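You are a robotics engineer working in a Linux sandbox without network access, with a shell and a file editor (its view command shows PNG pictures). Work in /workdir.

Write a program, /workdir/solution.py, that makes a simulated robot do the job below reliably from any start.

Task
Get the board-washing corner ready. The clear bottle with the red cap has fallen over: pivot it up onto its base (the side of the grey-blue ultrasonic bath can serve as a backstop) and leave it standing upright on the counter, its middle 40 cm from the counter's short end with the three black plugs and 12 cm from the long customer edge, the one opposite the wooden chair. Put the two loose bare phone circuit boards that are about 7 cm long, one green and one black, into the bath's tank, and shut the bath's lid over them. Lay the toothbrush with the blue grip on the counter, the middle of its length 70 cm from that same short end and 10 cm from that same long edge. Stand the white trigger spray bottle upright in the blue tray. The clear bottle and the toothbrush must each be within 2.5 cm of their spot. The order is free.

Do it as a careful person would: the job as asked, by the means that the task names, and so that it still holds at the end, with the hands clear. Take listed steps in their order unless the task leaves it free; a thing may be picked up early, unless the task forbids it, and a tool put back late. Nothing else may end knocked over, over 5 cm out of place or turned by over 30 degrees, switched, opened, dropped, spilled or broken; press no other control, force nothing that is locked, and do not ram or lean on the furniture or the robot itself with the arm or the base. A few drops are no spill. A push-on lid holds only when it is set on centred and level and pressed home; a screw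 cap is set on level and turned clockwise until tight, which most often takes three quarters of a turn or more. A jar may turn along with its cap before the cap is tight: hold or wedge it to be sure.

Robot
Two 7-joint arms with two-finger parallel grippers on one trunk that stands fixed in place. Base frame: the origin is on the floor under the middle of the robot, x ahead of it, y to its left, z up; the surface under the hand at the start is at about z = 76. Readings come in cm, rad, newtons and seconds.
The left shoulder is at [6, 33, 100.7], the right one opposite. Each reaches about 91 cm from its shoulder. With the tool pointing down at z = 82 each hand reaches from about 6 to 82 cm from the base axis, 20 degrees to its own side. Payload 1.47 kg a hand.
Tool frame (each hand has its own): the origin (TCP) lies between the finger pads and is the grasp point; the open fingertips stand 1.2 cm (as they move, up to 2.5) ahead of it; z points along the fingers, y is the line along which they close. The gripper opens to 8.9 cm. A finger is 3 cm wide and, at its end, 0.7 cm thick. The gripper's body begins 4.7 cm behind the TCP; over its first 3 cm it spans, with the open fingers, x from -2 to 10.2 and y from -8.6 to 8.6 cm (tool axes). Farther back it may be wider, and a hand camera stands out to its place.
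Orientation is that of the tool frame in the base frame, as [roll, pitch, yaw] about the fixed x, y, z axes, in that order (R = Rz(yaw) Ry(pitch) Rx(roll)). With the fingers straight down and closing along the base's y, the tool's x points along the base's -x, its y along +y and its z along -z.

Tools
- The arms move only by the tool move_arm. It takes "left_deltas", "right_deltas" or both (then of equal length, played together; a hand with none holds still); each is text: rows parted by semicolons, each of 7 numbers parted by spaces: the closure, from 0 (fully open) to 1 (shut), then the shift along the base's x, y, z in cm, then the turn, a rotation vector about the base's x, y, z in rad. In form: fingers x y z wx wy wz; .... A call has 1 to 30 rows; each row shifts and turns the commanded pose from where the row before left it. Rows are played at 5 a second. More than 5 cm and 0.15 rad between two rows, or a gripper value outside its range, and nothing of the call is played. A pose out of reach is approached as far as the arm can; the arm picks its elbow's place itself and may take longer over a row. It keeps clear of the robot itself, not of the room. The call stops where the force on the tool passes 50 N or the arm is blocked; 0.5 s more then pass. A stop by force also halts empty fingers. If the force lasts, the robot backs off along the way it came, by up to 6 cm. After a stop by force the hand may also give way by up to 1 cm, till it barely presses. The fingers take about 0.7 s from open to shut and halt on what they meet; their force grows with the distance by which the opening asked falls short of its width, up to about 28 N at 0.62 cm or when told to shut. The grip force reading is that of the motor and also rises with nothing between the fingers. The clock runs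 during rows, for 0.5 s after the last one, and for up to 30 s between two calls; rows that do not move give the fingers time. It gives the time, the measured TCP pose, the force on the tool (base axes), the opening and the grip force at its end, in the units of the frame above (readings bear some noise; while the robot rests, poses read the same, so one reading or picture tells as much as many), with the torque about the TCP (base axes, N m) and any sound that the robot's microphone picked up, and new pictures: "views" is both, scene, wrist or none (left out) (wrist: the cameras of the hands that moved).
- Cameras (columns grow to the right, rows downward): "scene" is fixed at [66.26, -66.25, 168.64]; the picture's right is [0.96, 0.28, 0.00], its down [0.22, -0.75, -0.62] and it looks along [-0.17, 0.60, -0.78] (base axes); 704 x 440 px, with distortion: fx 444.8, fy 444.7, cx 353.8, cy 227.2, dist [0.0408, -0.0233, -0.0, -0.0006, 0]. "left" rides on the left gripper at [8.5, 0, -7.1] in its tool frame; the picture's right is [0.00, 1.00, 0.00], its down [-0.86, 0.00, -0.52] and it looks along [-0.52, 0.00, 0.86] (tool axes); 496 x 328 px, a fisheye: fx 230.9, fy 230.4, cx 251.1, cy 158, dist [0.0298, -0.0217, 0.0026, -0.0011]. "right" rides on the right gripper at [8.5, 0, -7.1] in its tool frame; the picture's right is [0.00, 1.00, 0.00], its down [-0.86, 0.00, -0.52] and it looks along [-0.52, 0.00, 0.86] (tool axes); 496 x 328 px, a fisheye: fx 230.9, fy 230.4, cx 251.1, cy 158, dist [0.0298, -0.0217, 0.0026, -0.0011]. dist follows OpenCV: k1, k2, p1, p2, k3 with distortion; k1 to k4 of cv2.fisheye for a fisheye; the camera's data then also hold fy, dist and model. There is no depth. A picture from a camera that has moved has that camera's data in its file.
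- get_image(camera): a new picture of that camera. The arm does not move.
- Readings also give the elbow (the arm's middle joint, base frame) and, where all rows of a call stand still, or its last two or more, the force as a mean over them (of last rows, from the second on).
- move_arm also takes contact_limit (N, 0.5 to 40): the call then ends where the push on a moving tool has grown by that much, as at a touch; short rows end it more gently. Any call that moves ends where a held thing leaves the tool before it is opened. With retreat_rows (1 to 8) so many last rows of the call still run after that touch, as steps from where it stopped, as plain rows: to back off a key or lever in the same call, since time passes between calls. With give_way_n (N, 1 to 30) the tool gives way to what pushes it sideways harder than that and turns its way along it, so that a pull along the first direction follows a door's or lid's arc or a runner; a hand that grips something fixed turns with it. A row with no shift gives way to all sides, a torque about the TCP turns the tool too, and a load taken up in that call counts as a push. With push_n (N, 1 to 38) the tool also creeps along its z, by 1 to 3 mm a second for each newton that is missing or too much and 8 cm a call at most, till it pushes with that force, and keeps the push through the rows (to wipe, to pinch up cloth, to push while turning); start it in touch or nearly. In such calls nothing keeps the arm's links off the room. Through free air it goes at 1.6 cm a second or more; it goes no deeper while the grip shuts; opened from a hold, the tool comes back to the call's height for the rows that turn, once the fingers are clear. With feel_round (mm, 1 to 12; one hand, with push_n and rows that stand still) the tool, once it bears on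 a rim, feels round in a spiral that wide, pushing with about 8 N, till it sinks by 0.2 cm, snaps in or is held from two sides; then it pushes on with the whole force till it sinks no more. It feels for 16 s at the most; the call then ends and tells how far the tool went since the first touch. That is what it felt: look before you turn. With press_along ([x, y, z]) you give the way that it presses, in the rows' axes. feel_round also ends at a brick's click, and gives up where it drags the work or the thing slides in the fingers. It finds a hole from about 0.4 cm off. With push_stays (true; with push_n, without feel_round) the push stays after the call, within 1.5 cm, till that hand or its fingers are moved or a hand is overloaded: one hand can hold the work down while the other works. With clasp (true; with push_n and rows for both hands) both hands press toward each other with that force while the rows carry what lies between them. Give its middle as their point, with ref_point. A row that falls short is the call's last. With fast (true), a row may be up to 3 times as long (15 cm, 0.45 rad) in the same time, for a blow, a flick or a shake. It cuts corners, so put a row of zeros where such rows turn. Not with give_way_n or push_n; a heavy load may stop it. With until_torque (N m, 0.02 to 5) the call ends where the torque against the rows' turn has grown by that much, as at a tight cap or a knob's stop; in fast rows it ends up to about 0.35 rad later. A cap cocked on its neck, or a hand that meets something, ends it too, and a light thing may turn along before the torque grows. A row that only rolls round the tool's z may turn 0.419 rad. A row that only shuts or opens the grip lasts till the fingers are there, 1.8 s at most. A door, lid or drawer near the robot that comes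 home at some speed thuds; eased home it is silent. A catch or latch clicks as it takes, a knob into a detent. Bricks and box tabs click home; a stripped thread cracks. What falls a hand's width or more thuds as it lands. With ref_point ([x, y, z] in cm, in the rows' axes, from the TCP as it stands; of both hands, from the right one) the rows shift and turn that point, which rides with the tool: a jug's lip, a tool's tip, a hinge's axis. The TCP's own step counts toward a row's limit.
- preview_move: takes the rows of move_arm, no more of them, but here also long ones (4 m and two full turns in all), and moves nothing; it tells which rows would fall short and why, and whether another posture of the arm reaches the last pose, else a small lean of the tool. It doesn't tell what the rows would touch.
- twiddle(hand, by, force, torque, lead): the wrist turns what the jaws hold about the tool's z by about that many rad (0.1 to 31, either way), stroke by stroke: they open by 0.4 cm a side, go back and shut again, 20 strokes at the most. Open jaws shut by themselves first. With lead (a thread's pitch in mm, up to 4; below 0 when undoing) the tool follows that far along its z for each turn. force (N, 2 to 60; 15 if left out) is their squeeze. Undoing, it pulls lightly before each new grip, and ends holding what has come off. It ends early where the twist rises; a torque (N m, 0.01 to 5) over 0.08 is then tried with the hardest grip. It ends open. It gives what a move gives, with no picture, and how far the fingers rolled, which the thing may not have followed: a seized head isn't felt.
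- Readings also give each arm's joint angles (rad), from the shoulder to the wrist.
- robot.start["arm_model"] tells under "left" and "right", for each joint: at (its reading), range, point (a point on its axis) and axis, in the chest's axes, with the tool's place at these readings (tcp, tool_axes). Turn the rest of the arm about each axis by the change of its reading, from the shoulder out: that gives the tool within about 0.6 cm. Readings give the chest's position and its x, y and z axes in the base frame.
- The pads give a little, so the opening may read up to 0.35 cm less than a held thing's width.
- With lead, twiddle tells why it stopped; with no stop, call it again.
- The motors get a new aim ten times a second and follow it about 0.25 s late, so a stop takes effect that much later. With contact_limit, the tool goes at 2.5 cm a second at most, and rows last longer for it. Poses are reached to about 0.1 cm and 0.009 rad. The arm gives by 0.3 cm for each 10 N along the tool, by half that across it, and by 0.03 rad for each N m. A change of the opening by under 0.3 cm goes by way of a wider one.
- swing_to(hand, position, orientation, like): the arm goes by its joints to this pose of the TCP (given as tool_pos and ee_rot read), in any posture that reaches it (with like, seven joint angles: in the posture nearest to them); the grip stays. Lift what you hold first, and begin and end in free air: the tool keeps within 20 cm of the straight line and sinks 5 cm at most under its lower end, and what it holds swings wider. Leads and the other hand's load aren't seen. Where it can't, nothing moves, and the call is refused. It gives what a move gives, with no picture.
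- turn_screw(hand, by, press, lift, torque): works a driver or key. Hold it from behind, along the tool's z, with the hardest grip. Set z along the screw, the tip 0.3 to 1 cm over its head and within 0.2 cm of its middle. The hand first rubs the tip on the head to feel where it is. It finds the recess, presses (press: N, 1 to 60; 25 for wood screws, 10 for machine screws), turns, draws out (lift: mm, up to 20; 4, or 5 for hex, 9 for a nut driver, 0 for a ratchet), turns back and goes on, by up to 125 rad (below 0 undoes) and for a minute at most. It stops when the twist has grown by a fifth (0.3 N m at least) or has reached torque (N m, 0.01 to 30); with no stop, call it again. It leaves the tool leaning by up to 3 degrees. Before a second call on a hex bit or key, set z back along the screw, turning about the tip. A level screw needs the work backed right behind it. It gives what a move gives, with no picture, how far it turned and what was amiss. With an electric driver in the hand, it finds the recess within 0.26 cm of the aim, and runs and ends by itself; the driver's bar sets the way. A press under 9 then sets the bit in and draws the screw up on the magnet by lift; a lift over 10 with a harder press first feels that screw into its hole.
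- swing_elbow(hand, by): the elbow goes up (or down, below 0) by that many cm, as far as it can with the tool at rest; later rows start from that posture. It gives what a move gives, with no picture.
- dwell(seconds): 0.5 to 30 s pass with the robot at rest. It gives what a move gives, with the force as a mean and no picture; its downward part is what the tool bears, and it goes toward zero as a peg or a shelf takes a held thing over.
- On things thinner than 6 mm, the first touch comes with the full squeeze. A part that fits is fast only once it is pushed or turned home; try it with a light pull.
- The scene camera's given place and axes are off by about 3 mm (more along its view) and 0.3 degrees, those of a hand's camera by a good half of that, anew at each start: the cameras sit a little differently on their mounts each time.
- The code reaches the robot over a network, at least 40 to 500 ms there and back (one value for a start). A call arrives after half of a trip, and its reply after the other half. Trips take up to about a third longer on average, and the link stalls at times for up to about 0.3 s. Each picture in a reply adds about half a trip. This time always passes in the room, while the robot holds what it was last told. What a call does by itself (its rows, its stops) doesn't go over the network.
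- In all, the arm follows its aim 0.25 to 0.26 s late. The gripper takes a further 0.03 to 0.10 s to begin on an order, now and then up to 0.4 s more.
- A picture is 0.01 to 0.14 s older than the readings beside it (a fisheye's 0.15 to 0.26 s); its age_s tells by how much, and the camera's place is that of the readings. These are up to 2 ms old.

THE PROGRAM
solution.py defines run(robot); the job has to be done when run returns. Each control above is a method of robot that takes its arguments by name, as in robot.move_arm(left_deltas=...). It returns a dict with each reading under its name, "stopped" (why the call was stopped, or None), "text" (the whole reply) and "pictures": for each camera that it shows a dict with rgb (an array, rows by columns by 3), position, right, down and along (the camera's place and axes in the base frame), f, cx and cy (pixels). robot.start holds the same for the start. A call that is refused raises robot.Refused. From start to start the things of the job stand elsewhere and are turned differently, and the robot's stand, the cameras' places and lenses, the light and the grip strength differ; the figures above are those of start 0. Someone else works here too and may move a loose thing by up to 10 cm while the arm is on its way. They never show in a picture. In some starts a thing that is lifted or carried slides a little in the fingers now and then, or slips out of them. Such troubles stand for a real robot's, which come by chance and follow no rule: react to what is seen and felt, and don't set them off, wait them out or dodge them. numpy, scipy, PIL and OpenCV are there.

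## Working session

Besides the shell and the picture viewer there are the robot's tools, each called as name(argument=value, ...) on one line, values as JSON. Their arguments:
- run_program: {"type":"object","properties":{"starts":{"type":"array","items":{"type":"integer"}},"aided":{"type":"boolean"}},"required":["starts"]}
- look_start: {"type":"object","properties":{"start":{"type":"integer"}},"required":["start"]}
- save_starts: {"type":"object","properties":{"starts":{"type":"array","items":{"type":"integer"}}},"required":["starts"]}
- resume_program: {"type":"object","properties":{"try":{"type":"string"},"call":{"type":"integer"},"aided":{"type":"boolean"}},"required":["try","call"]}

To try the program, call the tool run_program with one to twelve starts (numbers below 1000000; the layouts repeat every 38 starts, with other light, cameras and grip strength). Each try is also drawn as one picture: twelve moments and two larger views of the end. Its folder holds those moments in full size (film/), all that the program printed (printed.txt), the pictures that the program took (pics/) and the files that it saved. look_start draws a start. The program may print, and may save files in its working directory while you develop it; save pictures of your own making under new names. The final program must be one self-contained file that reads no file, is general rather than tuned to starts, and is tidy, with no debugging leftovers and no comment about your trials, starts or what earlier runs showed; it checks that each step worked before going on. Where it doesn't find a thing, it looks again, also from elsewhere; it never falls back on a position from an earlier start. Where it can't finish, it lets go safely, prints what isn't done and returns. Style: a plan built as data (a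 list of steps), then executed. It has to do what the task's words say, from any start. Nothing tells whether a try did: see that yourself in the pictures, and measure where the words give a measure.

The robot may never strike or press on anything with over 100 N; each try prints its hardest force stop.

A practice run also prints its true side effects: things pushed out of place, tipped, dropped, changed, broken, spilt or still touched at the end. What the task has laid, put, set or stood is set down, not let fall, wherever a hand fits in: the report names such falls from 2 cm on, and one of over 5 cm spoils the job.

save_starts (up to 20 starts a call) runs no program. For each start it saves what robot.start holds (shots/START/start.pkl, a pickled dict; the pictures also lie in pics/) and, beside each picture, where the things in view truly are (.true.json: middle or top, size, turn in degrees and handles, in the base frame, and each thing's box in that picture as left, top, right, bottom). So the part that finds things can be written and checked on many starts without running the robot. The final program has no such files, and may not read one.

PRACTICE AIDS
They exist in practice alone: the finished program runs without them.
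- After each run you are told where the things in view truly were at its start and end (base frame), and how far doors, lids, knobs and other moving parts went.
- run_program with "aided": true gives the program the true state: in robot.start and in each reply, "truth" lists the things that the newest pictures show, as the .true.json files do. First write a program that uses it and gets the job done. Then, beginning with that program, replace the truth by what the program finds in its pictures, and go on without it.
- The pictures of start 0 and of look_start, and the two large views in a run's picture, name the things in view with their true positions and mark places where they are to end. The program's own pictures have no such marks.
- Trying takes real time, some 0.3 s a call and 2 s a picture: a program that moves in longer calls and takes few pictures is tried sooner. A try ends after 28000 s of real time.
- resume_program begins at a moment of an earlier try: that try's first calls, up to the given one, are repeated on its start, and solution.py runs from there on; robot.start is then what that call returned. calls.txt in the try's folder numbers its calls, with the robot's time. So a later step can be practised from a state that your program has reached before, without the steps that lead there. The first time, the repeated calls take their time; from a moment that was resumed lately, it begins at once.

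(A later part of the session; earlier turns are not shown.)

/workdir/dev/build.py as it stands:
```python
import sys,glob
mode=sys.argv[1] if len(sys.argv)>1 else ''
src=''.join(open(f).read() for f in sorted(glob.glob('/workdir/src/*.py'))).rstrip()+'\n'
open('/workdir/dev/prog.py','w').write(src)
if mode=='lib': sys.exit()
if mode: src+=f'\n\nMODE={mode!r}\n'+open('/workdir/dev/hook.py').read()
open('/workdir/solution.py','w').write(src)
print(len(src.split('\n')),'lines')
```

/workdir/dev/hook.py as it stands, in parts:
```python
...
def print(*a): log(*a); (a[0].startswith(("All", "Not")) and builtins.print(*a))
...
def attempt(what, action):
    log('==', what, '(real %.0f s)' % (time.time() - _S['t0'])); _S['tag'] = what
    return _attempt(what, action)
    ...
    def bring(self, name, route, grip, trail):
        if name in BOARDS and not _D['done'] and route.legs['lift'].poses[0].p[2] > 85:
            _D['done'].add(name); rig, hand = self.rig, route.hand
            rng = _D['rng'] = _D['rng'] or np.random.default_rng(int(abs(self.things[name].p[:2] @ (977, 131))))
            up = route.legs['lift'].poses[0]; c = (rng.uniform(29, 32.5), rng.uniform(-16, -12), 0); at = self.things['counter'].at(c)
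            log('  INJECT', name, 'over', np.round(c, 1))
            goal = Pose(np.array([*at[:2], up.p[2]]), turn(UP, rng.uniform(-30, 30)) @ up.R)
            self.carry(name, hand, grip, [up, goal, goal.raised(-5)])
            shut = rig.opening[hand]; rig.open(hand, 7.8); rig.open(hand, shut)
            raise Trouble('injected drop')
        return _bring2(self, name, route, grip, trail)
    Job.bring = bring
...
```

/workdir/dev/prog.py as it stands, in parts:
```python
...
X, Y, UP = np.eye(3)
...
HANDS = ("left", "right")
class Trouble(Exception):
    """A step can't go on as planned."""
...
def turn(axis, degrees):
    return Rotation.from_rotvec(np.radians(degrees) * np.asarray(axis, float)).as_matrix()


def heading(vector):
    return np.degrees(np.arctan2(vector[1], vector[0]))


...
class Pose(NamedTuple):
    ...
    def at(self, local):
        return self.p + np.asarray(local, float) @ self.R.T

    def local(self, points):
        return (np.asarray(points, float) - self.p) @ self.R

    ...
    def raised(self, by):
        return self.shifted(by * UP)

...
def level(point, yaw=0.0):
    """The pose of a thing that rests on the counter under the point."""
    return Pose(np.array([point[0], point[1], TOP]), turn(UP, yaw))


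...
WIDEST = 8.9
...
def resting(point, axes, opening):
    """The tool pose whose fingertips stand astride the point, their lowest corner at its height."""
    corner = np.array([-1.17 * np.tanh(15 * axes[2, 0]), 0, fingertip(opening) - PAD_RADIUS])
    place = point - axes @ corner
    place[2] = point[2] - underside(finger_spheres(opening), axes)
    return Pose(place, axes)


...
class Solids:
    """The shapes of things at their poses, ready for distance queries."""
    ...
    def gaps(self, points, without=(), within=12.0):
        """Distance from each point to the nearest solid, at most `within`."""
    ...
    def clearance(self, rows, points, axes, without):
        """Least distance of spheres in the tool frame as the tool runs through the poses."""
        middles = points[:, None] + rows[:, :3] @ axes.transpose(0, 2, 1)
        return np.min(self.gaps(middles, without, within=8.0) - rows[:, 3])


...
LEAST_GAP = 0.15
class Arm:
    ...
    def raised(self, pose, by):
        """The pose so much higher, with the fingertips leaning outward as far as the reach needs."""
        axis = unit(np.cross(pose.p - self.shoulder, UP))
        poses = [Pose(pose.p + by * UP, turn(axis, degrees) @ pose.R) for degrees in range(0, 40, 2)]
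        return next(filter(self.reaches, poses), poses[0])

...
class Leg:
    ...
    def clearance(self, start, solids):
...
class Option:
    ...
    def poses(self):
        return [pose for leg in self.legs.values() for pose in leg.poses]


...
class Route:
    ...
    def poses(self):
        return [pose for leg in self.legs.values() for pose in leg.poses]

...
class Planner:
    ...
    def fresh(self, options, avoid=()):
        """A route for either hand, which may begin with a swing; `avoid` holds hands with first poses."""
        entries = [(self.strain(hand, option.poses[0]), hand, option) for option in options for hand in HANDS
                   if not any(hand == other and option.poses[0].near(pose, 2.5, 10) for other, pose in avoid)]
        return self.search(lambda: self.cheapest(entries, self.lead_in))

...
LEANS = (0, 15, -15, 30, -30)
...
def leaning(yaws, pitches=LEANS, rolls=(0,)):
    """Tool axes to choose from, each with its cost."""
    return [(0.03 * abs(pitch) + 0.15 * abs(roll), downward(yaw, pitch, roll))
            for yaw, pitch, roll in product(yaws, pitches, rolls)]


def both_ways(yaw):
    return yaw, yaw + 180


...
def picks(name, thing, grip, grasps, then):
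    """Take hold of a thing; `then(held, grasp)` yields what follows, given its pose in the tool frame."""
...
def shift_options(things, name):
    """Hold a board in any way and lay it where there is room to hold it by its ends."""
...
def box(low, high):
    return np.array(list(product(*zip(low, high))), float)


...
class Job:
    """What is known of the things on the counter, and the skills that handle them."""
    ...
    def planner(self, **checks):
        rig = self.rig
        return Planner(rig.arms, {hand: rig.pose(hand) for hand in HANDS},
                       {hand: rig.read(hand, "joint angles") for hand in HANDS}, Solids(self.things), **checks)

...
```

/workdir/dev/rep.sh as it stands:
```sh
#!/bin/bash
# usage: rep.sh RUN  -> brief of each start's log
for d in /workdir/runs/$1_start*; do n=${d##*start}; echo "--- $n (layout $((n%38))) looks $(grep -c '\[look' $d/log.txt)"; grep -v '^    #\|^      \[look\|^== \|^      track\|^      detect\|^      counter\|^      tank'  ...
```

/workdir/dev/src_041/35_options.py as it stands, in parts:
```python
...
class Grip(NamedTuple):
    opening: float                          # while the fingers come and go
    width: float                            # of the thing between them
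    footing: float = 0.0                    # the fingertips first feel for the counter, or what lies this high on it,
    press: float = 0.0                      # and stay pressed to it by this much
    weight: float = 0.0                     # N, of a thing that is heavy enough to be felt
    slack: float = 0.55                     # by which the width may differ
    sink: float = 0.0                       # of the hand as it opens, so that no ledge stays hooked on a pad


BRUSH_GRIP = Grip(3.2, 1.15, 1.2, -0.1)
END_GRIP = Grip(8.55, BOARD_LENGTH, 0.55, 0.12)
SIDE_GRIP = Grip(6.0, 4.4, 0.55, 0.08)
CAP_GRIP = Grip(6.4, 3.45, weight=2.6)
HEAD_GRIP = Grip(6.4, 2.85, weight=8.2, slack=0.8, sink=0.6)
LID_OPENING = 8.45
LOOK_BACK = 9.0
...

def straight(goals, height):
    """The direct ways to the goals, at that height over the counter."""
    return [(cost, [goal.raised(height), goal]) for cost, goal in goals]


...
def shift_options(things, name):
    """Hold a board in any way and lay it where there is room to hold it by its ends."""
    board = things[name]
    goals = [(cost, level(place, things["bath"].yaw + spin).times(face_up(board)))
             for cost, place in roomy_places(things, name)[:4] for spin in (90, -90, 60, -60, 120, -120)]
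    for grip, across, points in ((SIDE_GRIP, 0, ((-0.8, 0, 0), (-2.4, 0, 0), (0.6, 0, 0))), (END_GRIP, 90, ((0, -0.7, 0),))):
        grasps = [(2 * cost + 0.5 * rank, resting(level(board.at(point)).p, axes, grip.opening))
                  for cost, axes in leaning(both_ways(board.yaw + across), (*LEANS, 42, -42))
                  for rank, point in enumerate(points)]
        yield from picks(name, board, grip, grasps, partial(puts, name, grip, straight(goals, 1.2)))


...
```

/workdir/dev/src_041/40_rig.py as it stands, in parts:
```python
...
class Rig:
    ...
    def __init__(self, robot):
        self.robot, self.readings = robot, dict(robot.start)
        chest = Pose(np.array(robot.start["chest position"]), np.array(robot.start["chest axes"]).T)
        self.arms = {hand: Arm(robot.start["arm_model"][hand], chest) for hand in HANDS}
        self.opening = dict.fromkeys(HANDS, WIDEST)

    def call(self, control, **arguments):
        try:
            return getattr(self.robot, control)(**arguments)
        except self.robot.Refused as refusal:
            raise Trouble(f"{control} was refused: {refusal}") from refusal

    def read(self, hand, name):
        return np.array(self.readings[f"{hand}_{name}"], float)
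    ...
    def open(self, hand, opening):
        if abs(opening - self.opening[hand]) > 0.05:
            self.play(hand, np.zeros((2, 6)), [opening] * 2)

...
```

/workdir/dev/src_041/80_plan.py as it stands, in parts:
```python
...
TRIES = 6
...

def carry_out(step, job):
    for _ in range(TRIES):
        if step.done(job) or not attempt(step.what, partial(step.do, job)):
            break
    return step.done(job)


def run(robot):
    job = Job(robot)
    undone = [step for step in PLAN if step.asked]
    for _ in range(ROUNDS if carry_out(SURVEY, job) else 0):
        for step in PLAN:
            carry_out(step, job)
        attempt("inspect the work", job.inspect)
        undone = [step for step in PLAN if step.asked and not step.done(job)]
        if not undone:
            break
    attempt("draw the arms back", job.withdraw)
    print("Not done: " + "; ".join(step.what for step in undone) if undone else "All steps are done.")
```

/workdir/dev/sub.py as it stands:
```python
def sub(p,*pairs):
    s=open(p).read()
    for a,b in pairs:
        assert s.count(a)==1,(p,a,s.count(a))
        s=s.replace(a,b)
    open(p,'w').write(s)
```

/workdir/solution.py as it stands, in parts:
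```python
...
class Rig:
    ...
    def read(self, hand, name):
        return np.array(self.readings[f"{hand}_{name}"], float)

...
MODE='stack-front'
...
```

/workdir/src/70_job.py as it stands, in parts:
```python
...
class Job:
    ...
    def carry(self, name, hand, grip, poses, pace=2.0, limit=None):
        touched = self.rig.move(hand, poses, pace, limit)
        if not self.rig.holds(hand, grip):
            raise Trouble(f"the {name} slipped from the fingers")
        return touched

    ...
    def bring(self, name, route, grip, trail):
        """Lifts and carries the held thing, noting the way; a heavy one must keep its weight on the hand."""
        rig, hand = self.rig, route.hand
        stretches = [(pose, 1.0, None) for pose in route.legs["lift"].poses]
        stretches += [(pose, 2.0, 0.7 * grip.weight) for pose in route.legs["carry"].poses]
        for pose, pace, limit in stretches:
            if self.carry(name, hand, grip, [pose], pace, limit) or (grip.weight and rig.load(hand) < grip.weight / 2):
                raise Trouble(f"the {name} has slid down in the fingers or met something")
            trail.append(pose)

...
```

View /workdir/v/a.png

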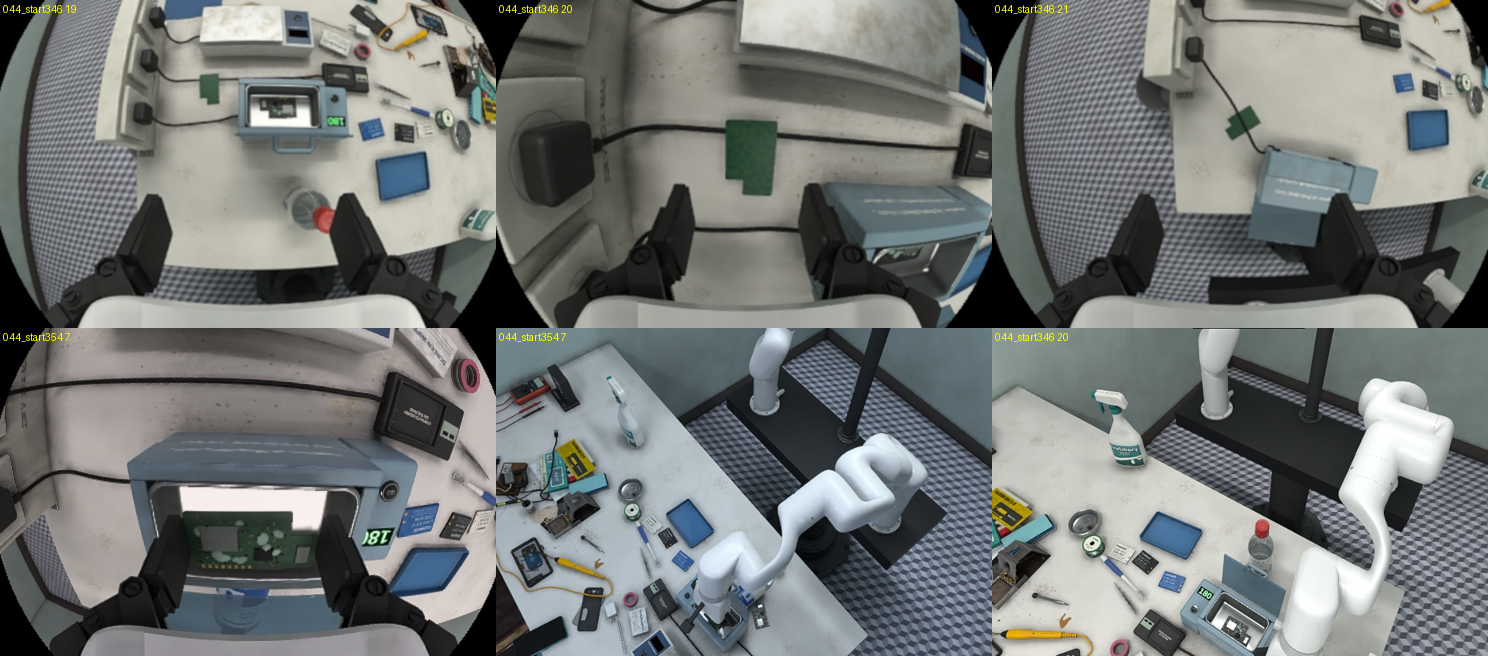

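```bash
cd /workdir && cat runs/0[2-4]*/log.txt | grep -o "stopped in row [0-9]* ([a-z]* hand): [^;(]*\|stopped[: ][^;(]*" | sed 's/stopped in row [0-9]* ([a-z]* hand): //; s/[0-9]\+/N/g' | sort | uniq -c | sort -rn | head; grep -l "passed its limit\|blocked" runs/0[2-4]*/log.txt
python3 - <<'E'
import sys; sys.path.insert(0,'dev')
from sub import sub
sub('src/35_options.py',
('''    sink: float = 0.0                       # of the hand as it opens, so that no ledge stays hooked on a pad
''','''    sink: float = 0.0                       # of the hand as it opens, so that no ledge stays hooked on a pad
    guard: float = 0.0                      # N, the push that ends a carry close to the counter
'''),
('''CAP_GRIP = Grip(6.4, 3.45, weight=2.6)
HEAD_GRIP = Grip(6.4, 2.85, weight=8.2, slack=0.8, sink=0.6)
''','''CAP_GRIP = Grip(6.4, 3.45, weight=2.6, guard=1.8)
HEAD_GRIP = Grip(6.4, 2.85, weight=8.2, slack=0.8, sink=0.6, guard=5.7)
'''),
('''    """Hold a board in any way and lay it where there is room to hold it by its ends."""
    board = things[name]
''','''    """Hold a board in any way and lay it where there is room to hold it by its ends.

    From the far side of the cord it is carried well over that, as a drooping end could hook under it.
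    """
    board = things[name]
    height = 1.2 if things["counter"].local(board.p)[0] < 27 else 5.0
'''),
('''    for grip, across, points in ((SIDE_GRIP, 0, ((-0.8, 0, 0), (-2.4, 0, 0), (0.6, 0, 0))), (END_GRIP, 90, ((0, -0.7, 0),))):
''','''    for grip, across, points in ((SIDE_GRIP, 0, ((-0.8, 0, 0), (-2.4, 0, 0), (0.6, 0, 0))),
                                 (END_GRIP._replace(guard=SIDE_GRIP.guard), 90, ((0, -0.7, 0),))):
'''),
('straight(goals, 1.2)','straight(goals, height)'),
('SIDE_GRIP = Grip(6.0, 4.4, 0.55, 0.08)','SIDE_GRIP = Grip(6.0, 4.4, 0.55, 0.08, guard=3.0)'))
sub('src/40_rig.py',
('''        self.opening = dict.fromkeys(HANDS, WIDEST)
''','''        self.opening = dict.fromkeys(HANDS, WIDEST)
        self.knocked = False                # whether an arm has run hard into something
'''),
('''        try:
            return getattr(self.robot, control)(**arguments)
        except self.robot.Refused as refusal:
            raise Trouble(f"{control} was refused: {refusal}") from refusal
''','''        try:
            reply = getattr(self.robot, control)(**arguments)
        except self.robot.Refused as refusal:
            raise Trouble(f"{control} was refused: {refusal}") from refusal
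        self.knocked |= "passed its limit" in (reply.get("stopped") or "")
        return reply
'''))
sub('src/70_job.py',
('[(pose, 2.0, 0.7 * grip.weight) for pose','[(pose, 2.0, grip.guard) for pose'))
sub('src/80_plan.py',
('''def carry_out(step, job):
    for _ in range(TRIES):
        if step.done(job) or not attempt(''','''def carry_out(step, job):
    """Tries a step until it is done; after a hard knock things may lie anywhere, and nothing more is tried."""
    for _ in range(TRIES):
        if step.done(job) or job.rig.knocked or not attempt('''),
('''        if not undone:
            break''','''        if not undone or job.rig.knocked:
            break'''))
sub('dev/hook.py',
('c = (rng.uniform(29, 32.5), rng.uniform(-16, -12), 0)',"c = (rng.uniform(35.5, 41) if 'far' in MODE else rng.uniform(29, 32.5), rng.uniform(-17, -13), 0)"),
("self.carry(name, hand, grip, [up, goal, goal.raised(-5)])\n            shut = rig.opening[hand]; rig.open(hand, 7.8); rig.open(hand, shut)\n            raise Trouble('injected drop')\n        return _bring2",
 "self.carry(name, hand, grip, [up, up.raised(12), goal.raised(12), goal.raised(-2)])\n            shut = rig.opening[hand]; rig.open(hand, 7.8); rig.open(hand, shut)\n            raise Trouble('injected drop')\n        return _bring2"))
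E
grep -h "TOUCH" runs/044_start343/log.txt | head -1; grep -rh "as was asked" runs/0*/printed.txt | head -2; python3 dev/build.py cord-far-boards
```

```text
    115 the held thing left the tool
      4 the force on the tool passed its limit at N N 
runs/044_start346/log.txt
    #17 mo l t60 [45.04, 25.94, 77.27] F [0.8, 0.3, 0.2] q [-0.4  0.2  0.6  2.5 -0.2  0.5  0.4] w 8.9 lim 3 TOUCH 
STOP stopped in row 12 (right hand): the force on the tool changed by as much as was asked; the commanded pose now lies on the row's line, as far along as the tool got
stopped in row 12 (right hand): the force on the tool changed by as much as was asked; the commanded pose now lies on the row's line, as far along as the tool got
2057 lines
```

run_program(starts=[384,381,382,388], aided=true)

```text
start 384: the program ran to its end; ended at 388 s after 166 calls; force stops 0; side effects: none; picture: runs/045_start384/film.png
truly, at the start (base frame, cm): bath fluid bottle middle [57.8, 19.9, 79.2], turned 90.0 degrees; customer side top [52.5, -28.0, 76.0], turned 90.0 degrees; corroded green phone board middle [46.1, 39.2, 76.1], turned -139.0 degrees; ultrasonic tank top [73.5, 20.0, 81.3], turned 90.0 degrees; corroded black phone board middle [55.1, 35.7, 76.1], turned -157.0 degrees; bath lid middle [67.2, 20.0, 91.7], turned to 100.0 degrees (shut 0.0, open 100.0); board brush middle [77.5, -15.0, 76.8], turned 82.0 degrees; alcohol spray middle [45.4, -41.3, 89.5], turned 116.0 degrees; blue parts tray top [60.6, -11.5, 76.3], turned -82.0 degrees; alcohol spray trigger middle [47.0, -44.6, 98.5], turned to -0.0 degrees (shut 0.0, open 20.0); blue parts tray middle [60.6, -11.5, 76.8], turned -82.0 degrees; lid middle [48.6, 19.9, 79.1], turned 90.0 degrees
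truly, at the end (base frame, cm): bath fluid bottle middle [55.3, 15.9, 85.9], turned 5.0 degrees; customer side top [52.5, -28.0, 76.0], turned 90.0 degrees; corroded green phone board middle [74.0, 20.3, 81.8], turned 92.0 degrees; ultrasonic tank top [73.5, 20.0, 81.3], turned 90.0 degrees; corroded black phone board middle [74.4, 20.1, 81.5], turned 90.0 degrees; bath lid middle [67.2, 20.0, 91.7], turned to 100.0 degrees (shut 0.0, open 100.0); board brush middle [77.5, -15.0, 76.8], turned 82.0 degrees; alcohol spray middle [45.4, -41.3, 89.5], turned 116.0 degrees; blue parts tray top [60.6, -11.5, 76.3], turned -82.0 degrees; lid middle [55.3, 15.9, 95.0], turned 5.0 degrees; bath start key middle [76.1, 9.3, 83.1], slid to -0.0 (shut 0.0, open 0.2); ultrasonic bath middle [73.5, 17.3, 80.9], turned 90.0 degrees; battery charger cord middle [82.7, 29.9, 77.2]; ultrasonic bath plug middle [72.0, 45.9, 87.5], turned 0.0 degrees; battery charger plug middle [82.5, 45.9, 87.5], turned 0.0 degrees; screen warmer middle [93.8, 24.5, 79.3], turned 90.0 degrees
truly, parts that move: bath lid turns from 0 (shut) to 100 (open) degrees: 100 at the start, 100 to 100 on the way, 100 at the end; alcohol spray trigger turns from 0 (shut) to 20 (open) degrees: -0 at the start, -0 to -0 on the way, -0 at the end; bath start key slides from 0 (shut) to 2 (open) mm: -0 at the start, -0 to -0 on the way, -0 at the end; warmer key slides from 0 (shut) to 2 (open) mm: -0 at the start, -0 to -0 on the way, -0 at the end
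All steps are done.

start 381: the program ran to its end; ended at 413 s after 167 calls; force stops 0; side effects: none; picture: runs/045_start381/film.png
truly, at the start (base frame, cm): bath fluid bottle middle [57.8, 14.9, 79.2], turned 90.0 degrees; customer side top [52.5, -33.0, 76.0], turned 90.0 degrees; corroded green phone board middle [44.3, 25.6, 76.1], turned 96.0 degrees; ultrasonic tank top [73.5, 15.0, 81.3], turned 90.0 degrees; corroded black phone board middle [53.5, 34.1, 76.1], turned 156.0 degrees; bath lid middle [67.2, 15.0, 91.7], turned to 100.0 degrees (shut 0.0, open 100.0); board brush middle [77.5, -20.0, 76.8], turned 82.0 degrees; alcohol spray middle [53.8, -67.0, 89.5], turned -140.0 degrees; blue parts tray top [62.0, -17.0, 76.3], turned 90.0 degrees; lid middle [48.6, 14.9, 79.1], turned 90.0 degrees; blue parts tray middle [62.0, -17.0, 76.8], turned 90.0 degrees
truly, at the end (base frame, cm): bath fluid bottle middle [55.2, 18.9, 85.9], turned -157.0 degrees; customer side top [52.5, -33.0, 76.0], turned 90.0 degrees; corroded green phone board middle [73.8, 16.1, 81.8], turned 109.0 degrees; ultrasonic tank top [73.5, 14.6, 81.3], turned 91.0 degrees; corroded black phone board middle [74.2, 14.3, 81.5], turned -88.0 degrees; bath lid middle [67.2, 14.5, 91.7], turned to 100.0 degrees (shut 0.0, open 100.0); board brush middle [77.5, -20.0, 76.8], turned 82.0 degrees; alcohol spray middle [53.8, -67.0, 89.5], turned -140.0 degrees; blue parts tray top [62.0, -17.0, 76.3], turned 90.0 degrees; lid middle [55.2, 18.9, 95.0], turned -157.0 degrees; bath start key middle [76.2, 3.9, 83.1], slid to -0.0 (shut 0.0, open 0.2); ultrasonic bath middle [73.5, 11.8, 80.9], turned 91.0 degrees; battery charger cord middle [82.7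, 24.9, 77.2]; ultrasonic bath plug middle [72.0, 40.9, 87.5], turned 0.0 degrees; battery charger plug middle [82.5, 40.9, 87.5], turned 0.0 degrees; warmer key middle [96.3, 10.2, 81.6], slid to -0.0 (shut 0.0, open 0.2)
truly, parts that move: bath lid turns from 0 (shut) to 100 (open) degrees: 100 at the start, 100 to 100 on the way, 100 at the end; alcohol spray trigger turns from 0 (shut) to 20 (open) degrees: -0 at the start, -0 to -0 on the way, -0 at the end; bath start key slides from 0 (shut) to 2 (open) mm: -0 at the start, -0 to -0 on the way, -0 at the end; warmer key slides from 0 (shut) to 2 (open) mm: -0 at the start, -0 to -0 on the way, -0 at the end; fan rotor turns from 0 (shut) to 360 (open) degrees: 0 at the start, 0 to 0 on the way, 0 at the end
All steps are done.

start 382: the program ran to its end; ended at 286 s after 119 calls; force stops 0; side effects: none; picture: runs/045_start382/film.png
truly, at the start (base frame, cm): bath fluid bottle middle [52.8, 14.9, 79.2], turned 90.0 degrees; customer side top [47.5, -33.0, 76.0], turned 90.0 degrees; corroded green phone board middle [44.9, 31.6, 76.1], turned -76.0 degrees; ultrasonic tank top [68.5, 15.0, 81.3], turned 90.0 degrees; corroded black phone board middle [52.7, 26.3, 76.1], turned -141.0 degrees; bath lid middle [62.2, 15.0, 91.7], turned to 100.0 degrees (shut 0.0, open 100.0); board brush middle [72.5, -20.0, 76.8], turned 82.0 degrees; alcohol spray middle [46.6, -42.6, 89.5], turned -132.0 degrees; blue parts tray top [56.1, -13.3, 76.3], turned 108.0 degrees; lid middle [43.6, 14.9, 79.1], turned 90.0 degrees; alcohol spray trigger middle [49.0, -39.9, 98.5], turned to -0.0 degrees (shut 0.0, open 20.0); blue parts tray middle [56.1, -13.3, 76.8], turned 108.0 degrees
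truly, at the end (base frame, cm): bath fluid bottle middle [50.0, 6.5, 85.9], turned 4.0 degrees; customer side top [47.5, -33.0, 76.0], turned 90.0 degrees; corroded green phone board middle [69.3, 14.9, 81.8], turned -89.0 degrees; ultrasonic tank top [68.5, 15.0, 81.3], turned 90.0 degrees; corroded black phone board middle [69.1, 14.9, 81.5], turned 91.0 degrees; bath lid middle [62.2, 15.0, 91.7], turned to 100.0 degrees (shut 0.0, open 100.0); board brush middle [72.5, -20.0, 76.8], turned 82.0 degrees; alcohol spray middle [46.6, -42.6, 89.5], turned -132.0 degrees; blue parts tray top [56.1, -13.3, 76.3], turned 108.0 degrees; bath start key middle [71.1, 4.3, 83.1], slid to -0.0 (shut 0.0, open 0.2); ultrasonic bath middle [68.5, 12.2, 80.9], turned 90.0 degrees; lid middle [50.0, 6.5, 95.0], turned 4.0 degrees; battery charger cord middle [77.7, 24.9, 77.2]; ultrasonic bath plug middle [67.0, 40.9, 87.5], turned 0.0 degrees; screen warmer middle [88.8, 19.5, 79.3], turned 90.0 degrees; warmer key middle [91.3, 10.2, 81.6], slid to -0.0 (shut 0.0, open 0.2)
truly, parts that move: bath lid turns from 0 (shut) to 100 (open) degrees: 100 at the start, 100 to 100 on the way, 100 at the end; alcohol spray trigger turns from 0 (shut) to 20 (open) degrees: -0 at the start, -0 to -0 on the way, -0 at the end; bath start key slides from 0 (shut) to 2 (open) mm: -0 at the start, -0 to -0 on the way, -0 at the end; warmer key slides from 0 (shut) to 2 (open) mm: -0 at the start, -0 to -0 on the way, -0 at the end
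All steps are done.

start 388: the program ran to its end; ended at 220 s after 97 calls; force stops 0; side effects: none; picture: runs/045_start388/film.png
truly, at the start (base frame, cm): bath fluid bottle middle [47.8, 19.9, 79.2], turned 90.0 degrees; customer side top [42.5, -28.0, 76.0], turned 90.0 degrees; corroded green phone board middle [33.6, 25.4, 76.1], turned -111.0 degrees; ultrasonic tank top [63.5, 20.0, 81.3], turned 90.0 degrees; corroded black phone board middle [43.7, 28.3, 76.1], turned -156.0 degrees; bath lid middle [57.2, 20.0, 91.7], turned to 100.0 degrees (shut 0.0, open 100.0); board brush middle [67.5, -15.0, 76.8], turned 82.0 degrees; alcohol spray middle [46.2, -39.9, 89.5], turned -173.0 degrees; blue parts tray top [51.7, -20.9, 76.3], turned -81.0 degrees; alcohol spray trigger middle [49.8, -39.4, 98.5], turned to -0.0 degrees (shut 0.0, open 20.0); lid middle [38.6, 19.9, 79.1], turned 90.0 degrees; blue parts tray middle [51.7, -20.9, 76.8], turned -81.0 degrees
truly, at the end (base frame, cm): bath fluid bottle middle [47.0, 12.0, 85.9], turned 28.0 degrees; customer side top [42.5, -28.0, 76.0], turned 90.0 degrees; corroded green phone board middle [68.5, 36.7, 76.1], turned -100.0 degrees; ultrasonic tank top [63.5, 20.0, 81.3], turned 90.0 degrees; corroded black phone board middle [63.7, 20.3, 81.5], turned -88.0 degrees; bath lid middle [57.2, 20.0, 91.7], turned to 100.0 degrees (shut 0.0, open 100.0); board brush middle [67.5, -15.0, 76.8], turned 82.0 degrees; alcohol spray middle [46.2, -39.9, 89.5], turned -173.0 degrees; blue parts tray top [51.7, -20.9, 76.3], turned -81.0 degrees; lid middle [47.0, 12.0, 95.0], turned 28.0 degrees; bath start key middle [66.1, 9.3, 83.1], slid to -0.0 (shut 0.0, open 0.2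); ultrasonic bath middle [63.5, 17.3, 80.9], turned 90.0 degrees; blue phone battery middle [61.5, -2.5, 76.3], turned 104.0 degrees; battery charger middle [73.6, 3.5, 77.2], turned 90.0 degrees; black phone battery middle [61.0, -12.5, 76.3], turned 86.0 degrees; ultrasonic bath cord middle [62.4, 38.7, 78.0]
truly, parts that move: bath lid turns from 0 (shut) to 100 (open) degrees: 100 at the start, 100 to 100 on the way, 100 at the end; alcohol spray trigger turns from 0 (shut) to 20 (open) degrees: -0 at the start, -0 to -0 on the way, -0 at the end; bath start key slides from 0 (shut) to 2 (open) mm: -0 at the start, -0 to -0 on the way, -0 at the end; warmer key slides from 0 (shut) to 2 (open) mm: -0 at the start, -0 to -0 on the way, -0 at the end
Not done: put the green board into the tank
```

```bash
cd /workdir; dev/rep.sh 045 | cut -c1-170 | head -70
```

```text
--- 381 (layout 1) looks 30
put the green board into the tank if it lies free: the fingers did not get hold of the green board
  INJECT green board over [ 37.7 -14.2   0. ]
put the green board into the tank if it lies free: the left arm fell short of its pose
put the green board into the tank if it lies free: the fingers did not get hold of the green board
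put the green board into the tank if it lies free: the fingers did not get hold of the green board
put the green board into the tank if it lies free: no free way to handle the green board was found
put the green board into the tank: the left arm : the held thing left the tool
put the green board into the tank: the green board has fallen into the tank
All steps are done.
--- 382 (layout 2) looks 18
  INJECT green board over [ 38.4 -14.4   0. ]
put the green board into the tank if it lies free: injected drop
put the green board into the tank if it lies free: no free way to handle the green board was found
All steps are done.
--- 384 (layout 4) looks 25
  INJECT green board over [ 38.4 -13.8   0. ]
put the green board into the tank if it lies free: the left arm fell short of its pose
put the green board into the tank if it lies free: no free way to handle the green board was found
All steps are done.
--- 388 (layout 8) looks 13
  INJECT green board over [ 39.  -15.1   0. ]
put the green board into the tank if it lies free: injected drop
put the green board into the tank if it lies free: no free way to handle the green board was found
put the black board into the tank if it lies free: the left arm : the held thing left the tool
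put the green board into the tank: no free way to handle the green board was found
Not done: put the green board into the tank
```

```bash
cd /workdir && python3 dev/build.py lib && cat > dev/why.py <<'E'
import os; os.environ['OMP_NUM_THREADS']=os.environ['OPENBLAS_NUM_THREADS']='1'
import sys,pickle,types,glob,collections,time
sys.path.insert(0,'/workdir/dev')
from prog import *
np.set_printoptions(precision=2,suppress=True,linewidth=200)
def load(run,n):
    d0=pickle.load(open(f'/workdir/runs/{run}/look00.pkl','rb')); d=pickle.load(open(f'/workdir/runs/{run}/look{n:02d}.pkl','rb'))
    job=Job(types.SimpleNamespace(start={**d0['readings'],'pictures':d0['pictures']}))
    for i in range(n+1): job.rig.readings.update(pickle.load(open(f'/workdir/runs/{run}/look{i:02d}.pkl','rb'))['readings'])
    job.things={k:Pose(*v) for k,v in d['things'].items()}; job.doubts=d['doubts']; return job
def blockers(leg,start,things):
    out={}
    for k in things:
        g=leg.clearance(start,Solids({k:things[k]}))
        if g<LEAST_GAP: out[k]=round(g,1)
    return out
if __name__=='__main__':
    job=load(sys.argv[1],int(sys.argv[2])); T=job.things; name='green board'
    print(T['counter'].local(T[name].p),T[name].yaw)
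    rows=[]
    for o in shift_options(T,name):
        st=o.poses[0]; b={}
        for k,leg in o.legs.items():
            b.update({k+':'+a:v for a,v in blockers(leg,st,T).items()}); st=leg.poses[-1]
        R=o.poses[-1].R; rows.append((min(b.values(),default=9),round(o.cost,1),o.legs['reach'].grip.width,round(heading(R[:,0])),R[:,2],b))
    for r in sorted(rows,key=lambda r:-r[0])[:14]: print(r)
    t=time.time(); r=job.planner().fresh(shift_options(T,name)); print(r and r.hand,time.time()-t)
E
python3 dev/why.py 045_start388 12
```

```text
[ 38.2 -15.2   0. ] -99.37500000000001
(np.float64(-0.6), 1.8, 4.4, 81, array([ 0.08,  0.49, -0.87]), {'reach:fixtures': np.float64(-0.5), 'reach:bath': np.float64(-0.6)})
(np.float64(-0.6), 2.3, 4.4, 81, array([ 0.08,  0.49, -0.87]), {'reach:fixtures': np.float64(-0.5), 'reach:bath': np.float64(-0.6)})
(np.float64(-1.0), 2.8, 4.4, 81, array([ 0.08,  0.49, -0.87]), {'reach:bath': np.float64(-1.0)})
(np.float64(-1.0), 3.3, 4.4, 81, array([ 0.08,  0.49, -0.87]), {'reach:bath': np.float64(-1.0)})
(np.float64(-1.1), 3.0, 4.4, 81, array([ 0.11,  0.66, -0.74]), {'reach:bath': np.float64(-1.1)})
(np.float64(-1.1), 3.5, 4.4, 81, array([ 0.11,  0.66, -0.74]), {'reach:bath': np.float64(-1.1)})
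(np.float64(-1.2), 1.9, 4.4, -99, array([-0.04, -0.26, -0.97]), {'reach:fixtures': np.float64(-1.2)})
(np.float64(-1.2), 2.4, 4.4, -99, array([-0.04, -0.26, -0.97]), {'reach:fixtures': np.float64(-1.2)})
(np.float64(-1.3), 0.0, 4.4, -99, array([ 0.,  0., -1.]), {'reach:fixtures': np.float64(-0.5), 'reach:bath': np.float64(-1.3)})
(np.float64(-1.3), 0.5, 4.4, -99, array([ 0.,  0., -1.]), {'reach:fixtures': np.float64(-0.5), 'reach:bath': np.float64(-1.3)})
(np.float64(-1.3), 1.0, 4.4, -99, array([ 0.,  0., -1.]), {'reach:bath': np.float64(-1.3)})
(np.float64(-1.3), 1.5, 4.4, -99, array([ 0.,  0., -1.]), {'reach:bath': np.float64(-1.3)})
(np.float64(-1.3), 1.9, 4.4, -99, array([ 0.04,  0.26, -0.97]), {'reach:bath': np.float64(-1.3)})
(np.float64(-1.3), 2.4, 4.4, -99, array([ 0.04,  0.26, -0.97]), {'reach:bath': np.float64(-1.3)})
None 0.24811267852783203
```

```bash
cd /workdir && python3 - <<'E'
import sys; sys.path.insert(0,'dev')
from sub import sub
sub('src/35_options.py',
('''    for grip, across, points in ((SIDE_GRIP, 0, ((-0.8, 0, 0), (-2.4, 0, 0), (0.6, 0, 0))),
                                 (END_GRIP._replace(guard=SIDE_GRIP.guard), 90, ((0, -0.7, 0),))):
        grasps = [(2 * cost + 0.5 * rank, resting(level(board.at(point)).p, axes, grip.opening))
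                  for cost, axes in leaning(both_ways(board.yaw + across), (*LEANS, 42, -42))
                  for rank, point in enumerate(points)]
        yield from picks(name, board, grip, grasps, partial(puts, name, grip, straight(goals, height)))
''','''    sides, ends = ((-0.8, 0, 0), (-2.4, 0, 0), (0.6, 0, 0)), ((0, -0.7, 0),)
    holds = [(SIDE_GRIP, 0, 0, sides), (END_GRIP._replace(guard=SIDE_GRIP.guard), 90, 0, ends),
             *((SIDE_GRIP._replace(opening=7.0), 0, skew, sides[:1]) for skew in (18, -18, 32, -32))]
    for grip, across, skew, points in holds:
        squared = Pose(board.p, turn(UP, skew) @ board.R)       # the closing fingers turn it so
        grasps = [(2 * cost + 0.5 * rank + 0.3 * abs(skew), resting(level(board.at(point)).p, axes, grip.opening))
                  for cost, axes in leaning(both_ways(squared.yaw + across), (*LEANS, 42, -42))
                  for rank, point in enumerate(points)]
        yield from picks(name, squared, grip, grasps, partial(puts, name, grip, straight(goals, height)))
'''))
E
cp dev/prog.py dev/prog_old.py; python3 dev/build.py lib; cat > dev/behind.py <<'E'
import sys; sys.path.insert(0,'/workdir/dev')
from why import *
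import prog_old as O
job=load('045_start388',12); T=job.things; name='green board'
def one(i):
    rng=np.random.default_rng(i); c=(rng.uniform(27,44),rng.uniform(-21,-11),0); yaw=rng.uniform(0,360)
    T[name]=level(T['counter'].at(c),yaw)
    if Solids(T).gaps(T[name].at(box((-3.6,-2.2,.2),(3.6,2.2,.2))),(name,'counter','cord')).min()<0: return None
    r=[bool(job.planner().fresh(f(T,name))) for f in (tank_options,O.shift_options,shift_options,board_drags)]
    return np.round(c[:2],1),round(yaw)%180,r
from multiprocessing import Pool
R=[r for r in Pool(2).map(one,range(90)) if r]
print(len(R),'old',sum(r[2][0] or r[2][1] or r[2][3] for r in R),'new',sum(any(r[2]) for r in R))
for r in sorted(R,key=lambda r:r[0][0]):
    if not(r[2][0] or r[2][1] or r[2][3]): print(r)
E
timeout 550 python3 dev/behind.py
```

```text
83 old 42 new 47
(array([ 32.6, -11.1]), 115, [False, False, False, False])
(array([ 33.5, -13.8]), 116, [False, False, False, False])
(array([ 33.8, -13.8]), 101, [False, False, False, False])
(array([ 34. , -19.7]), 5, [False, False, False, False])
(array([ 34.1, -11.8]), 7, [False, False, False, False])
(array([ 34.4, -18.9]), 148, [False, False, False, False])
(array([ 35.2, -12.5]), 62, [False, False, False, False])
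(array([ 35.3, -18.5]), 79, [False, False, False, False])
(array([ 35.5, -15.6]), 49, [False, False, False, False])
(array([ 35.7, -11.5]), 52, [False, False, False, False])
(array([ 36.5, -11.1]), 71, [False, False, False, False])
(array([ 36.7, -15.7]), 95, [False, False, False, False])
(array([ 36.7, -13.2]), 62, [False, False, False, False])
(array([ 36.8, -13.3]), 83, [False, False, False, False])
(array([ 37. , -12.7]), 42, [False, False, False, False])
(array([ 37.4, -13.5]), 101, [False, False, False, False])
(array([ 37.5, -15.3]), 7, [False, False, True, False])
(array([ 37.6, -12. ]), 99, [False, False, False, False])
(array([ 37.8, -18.3]), 15, [False, False, False, False])
(array([ 38.1, -20.6]), 7, [False, False, False, False])
(array([ 38.8, -12.8]), 124, [False, False, False, False])
(array([ 39.3, -20.8]), 173, [False, False, False, False])
(array([ 39.4, -14.1]), 159, [False, False, False, False])
(array([ 39.4, -12. ]), 90, [False, False, False, False])
(array([ 39.6, -13.5]), 167, [False, False, False, False])
(array([ 40.3, -14.9]), 76, [False, False, True, False])
(array([ 40.4, -12.7]), 17, [False, False, False, False])
(array([ 40.7, -12.9]), 6, [False, False, False, False])
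(array([ 40.7, -11.1]), 66, [False, False, False, False])
(array([ 41.1, -12.3]), 79, [False, False, False, False])
(array([ 41.2, -20.9]), 83, [False, False, False, False])
(array([ 41.5, -12.2]), 96, [False, False, False, False])
(array([ 41.7, -12.4]), 112, [False, False, False, False])
(array([ 42.2, -15.8]), 64, [False, False, True, False])
(array([ 42.4, -20.3]), 62, [False, False, False, False])
(array([ 42.4, -20.2]), 98, [False, False, False, False])
(array([ 42.6, -20.3]), 152, [False, False, True, False])
(array([ 42.7, -14.1]), 26, [False, False, False, False])
(array([ 43. , -15.9]), 171, [False, False, True, False])
(array([ 43.2, -13.3]), 45, [False, False, False, False])
(array([ 44. , -12.5]), 78, [False, False, False, False])
```

```bash
cd /workdir && python3 - <<'E'
import sys; sys.path.insert(0,'dev')
from sub import sub
sub('src/35_options.py',
('''    sides, ends = ((-0.8, 0, 0), (-2.4, 0, 0), (0.6, 0, 0)), ((0, -0.7, 0),)
    holds = [(SIDE_GRIP, 0, 0, sides), (END_GRIP._replace(guard=SIDE_GRIP.guard), 90, 0, ends),
             *((SIDE_GRIP._replace(opening=7.0), 0, skew, sides[:1]) for skew in (18, -18, 32, -32))]
    for grip, across, skew, points in holds:
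        squared = Pose(board.p, turn(UP, skew) @ board.R)       # the closing fingers turn it so
        grasps = [(2 * cost + 0.5 * rank + 0.3 * abs(skew), resting(level(board.at(point)).p, axes, grip.opening))
                  for cost, axes in leaning(both_ways(squared.yaw + across), (*LEANS, 42, -42))
                  for rank, point in enumerate(points)]
        yield from picks(name, squared, grip, grasps, partial(puts, name, grip, straight(goals, height)))
''','''    for grip, across, points in ((SIDE_GRIP, 0, ((-0.8, 0, 0), (-2.4, 0, 0), (0.6, 0, 0))),
                                 (END_GRIP._replace(guard=SIDE_GRIP.guard), 90, ((0, -0.7, 0),))):
        grasps = [(2 * cost + 0.5 * rank, resting(level(board.at(point)).p, axes, grip.opening))
                  for cost, axes in leaning(both_ways(board.yaw + across), (*LEANS, 42, -42))
                  for rank, point in enumerate(points)]
        yield from picks(name, board, grip, grasps, partial(puts, name, grip, straight(goals, height)))
'''))
E
rm dev/prog_old.py; python3 dev/build.py; cp -r src dev/src_046; awk 'length>125' solution.py | cut -c1-160; python3 - <<'E'
import ast,re
s=open('/workdir/solution.py').read(); t=ast.parse(s)
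names=[]
for n in ast.walk(t):
    if isinstance(n,(ast.FunctionDef,ast.ClassDef)): names.append(n.name)
    if isinstance(n,(ast.Import,ast.ImportFrom)): names+=[a.asname or a.name for a in n.names]
for n in t.body:
    if isinstance(n,ast.Assign):
        names+=[x.id for g in n.targets for x in ast.walk(g) if isinstance(x,ast.Name)]
print('unused:',[n for n in set(names) if len(re.findall(r'\b'+n+r'\b',s))<2])
E
```

```text
1905 lines
unused: ['wrapped']
```

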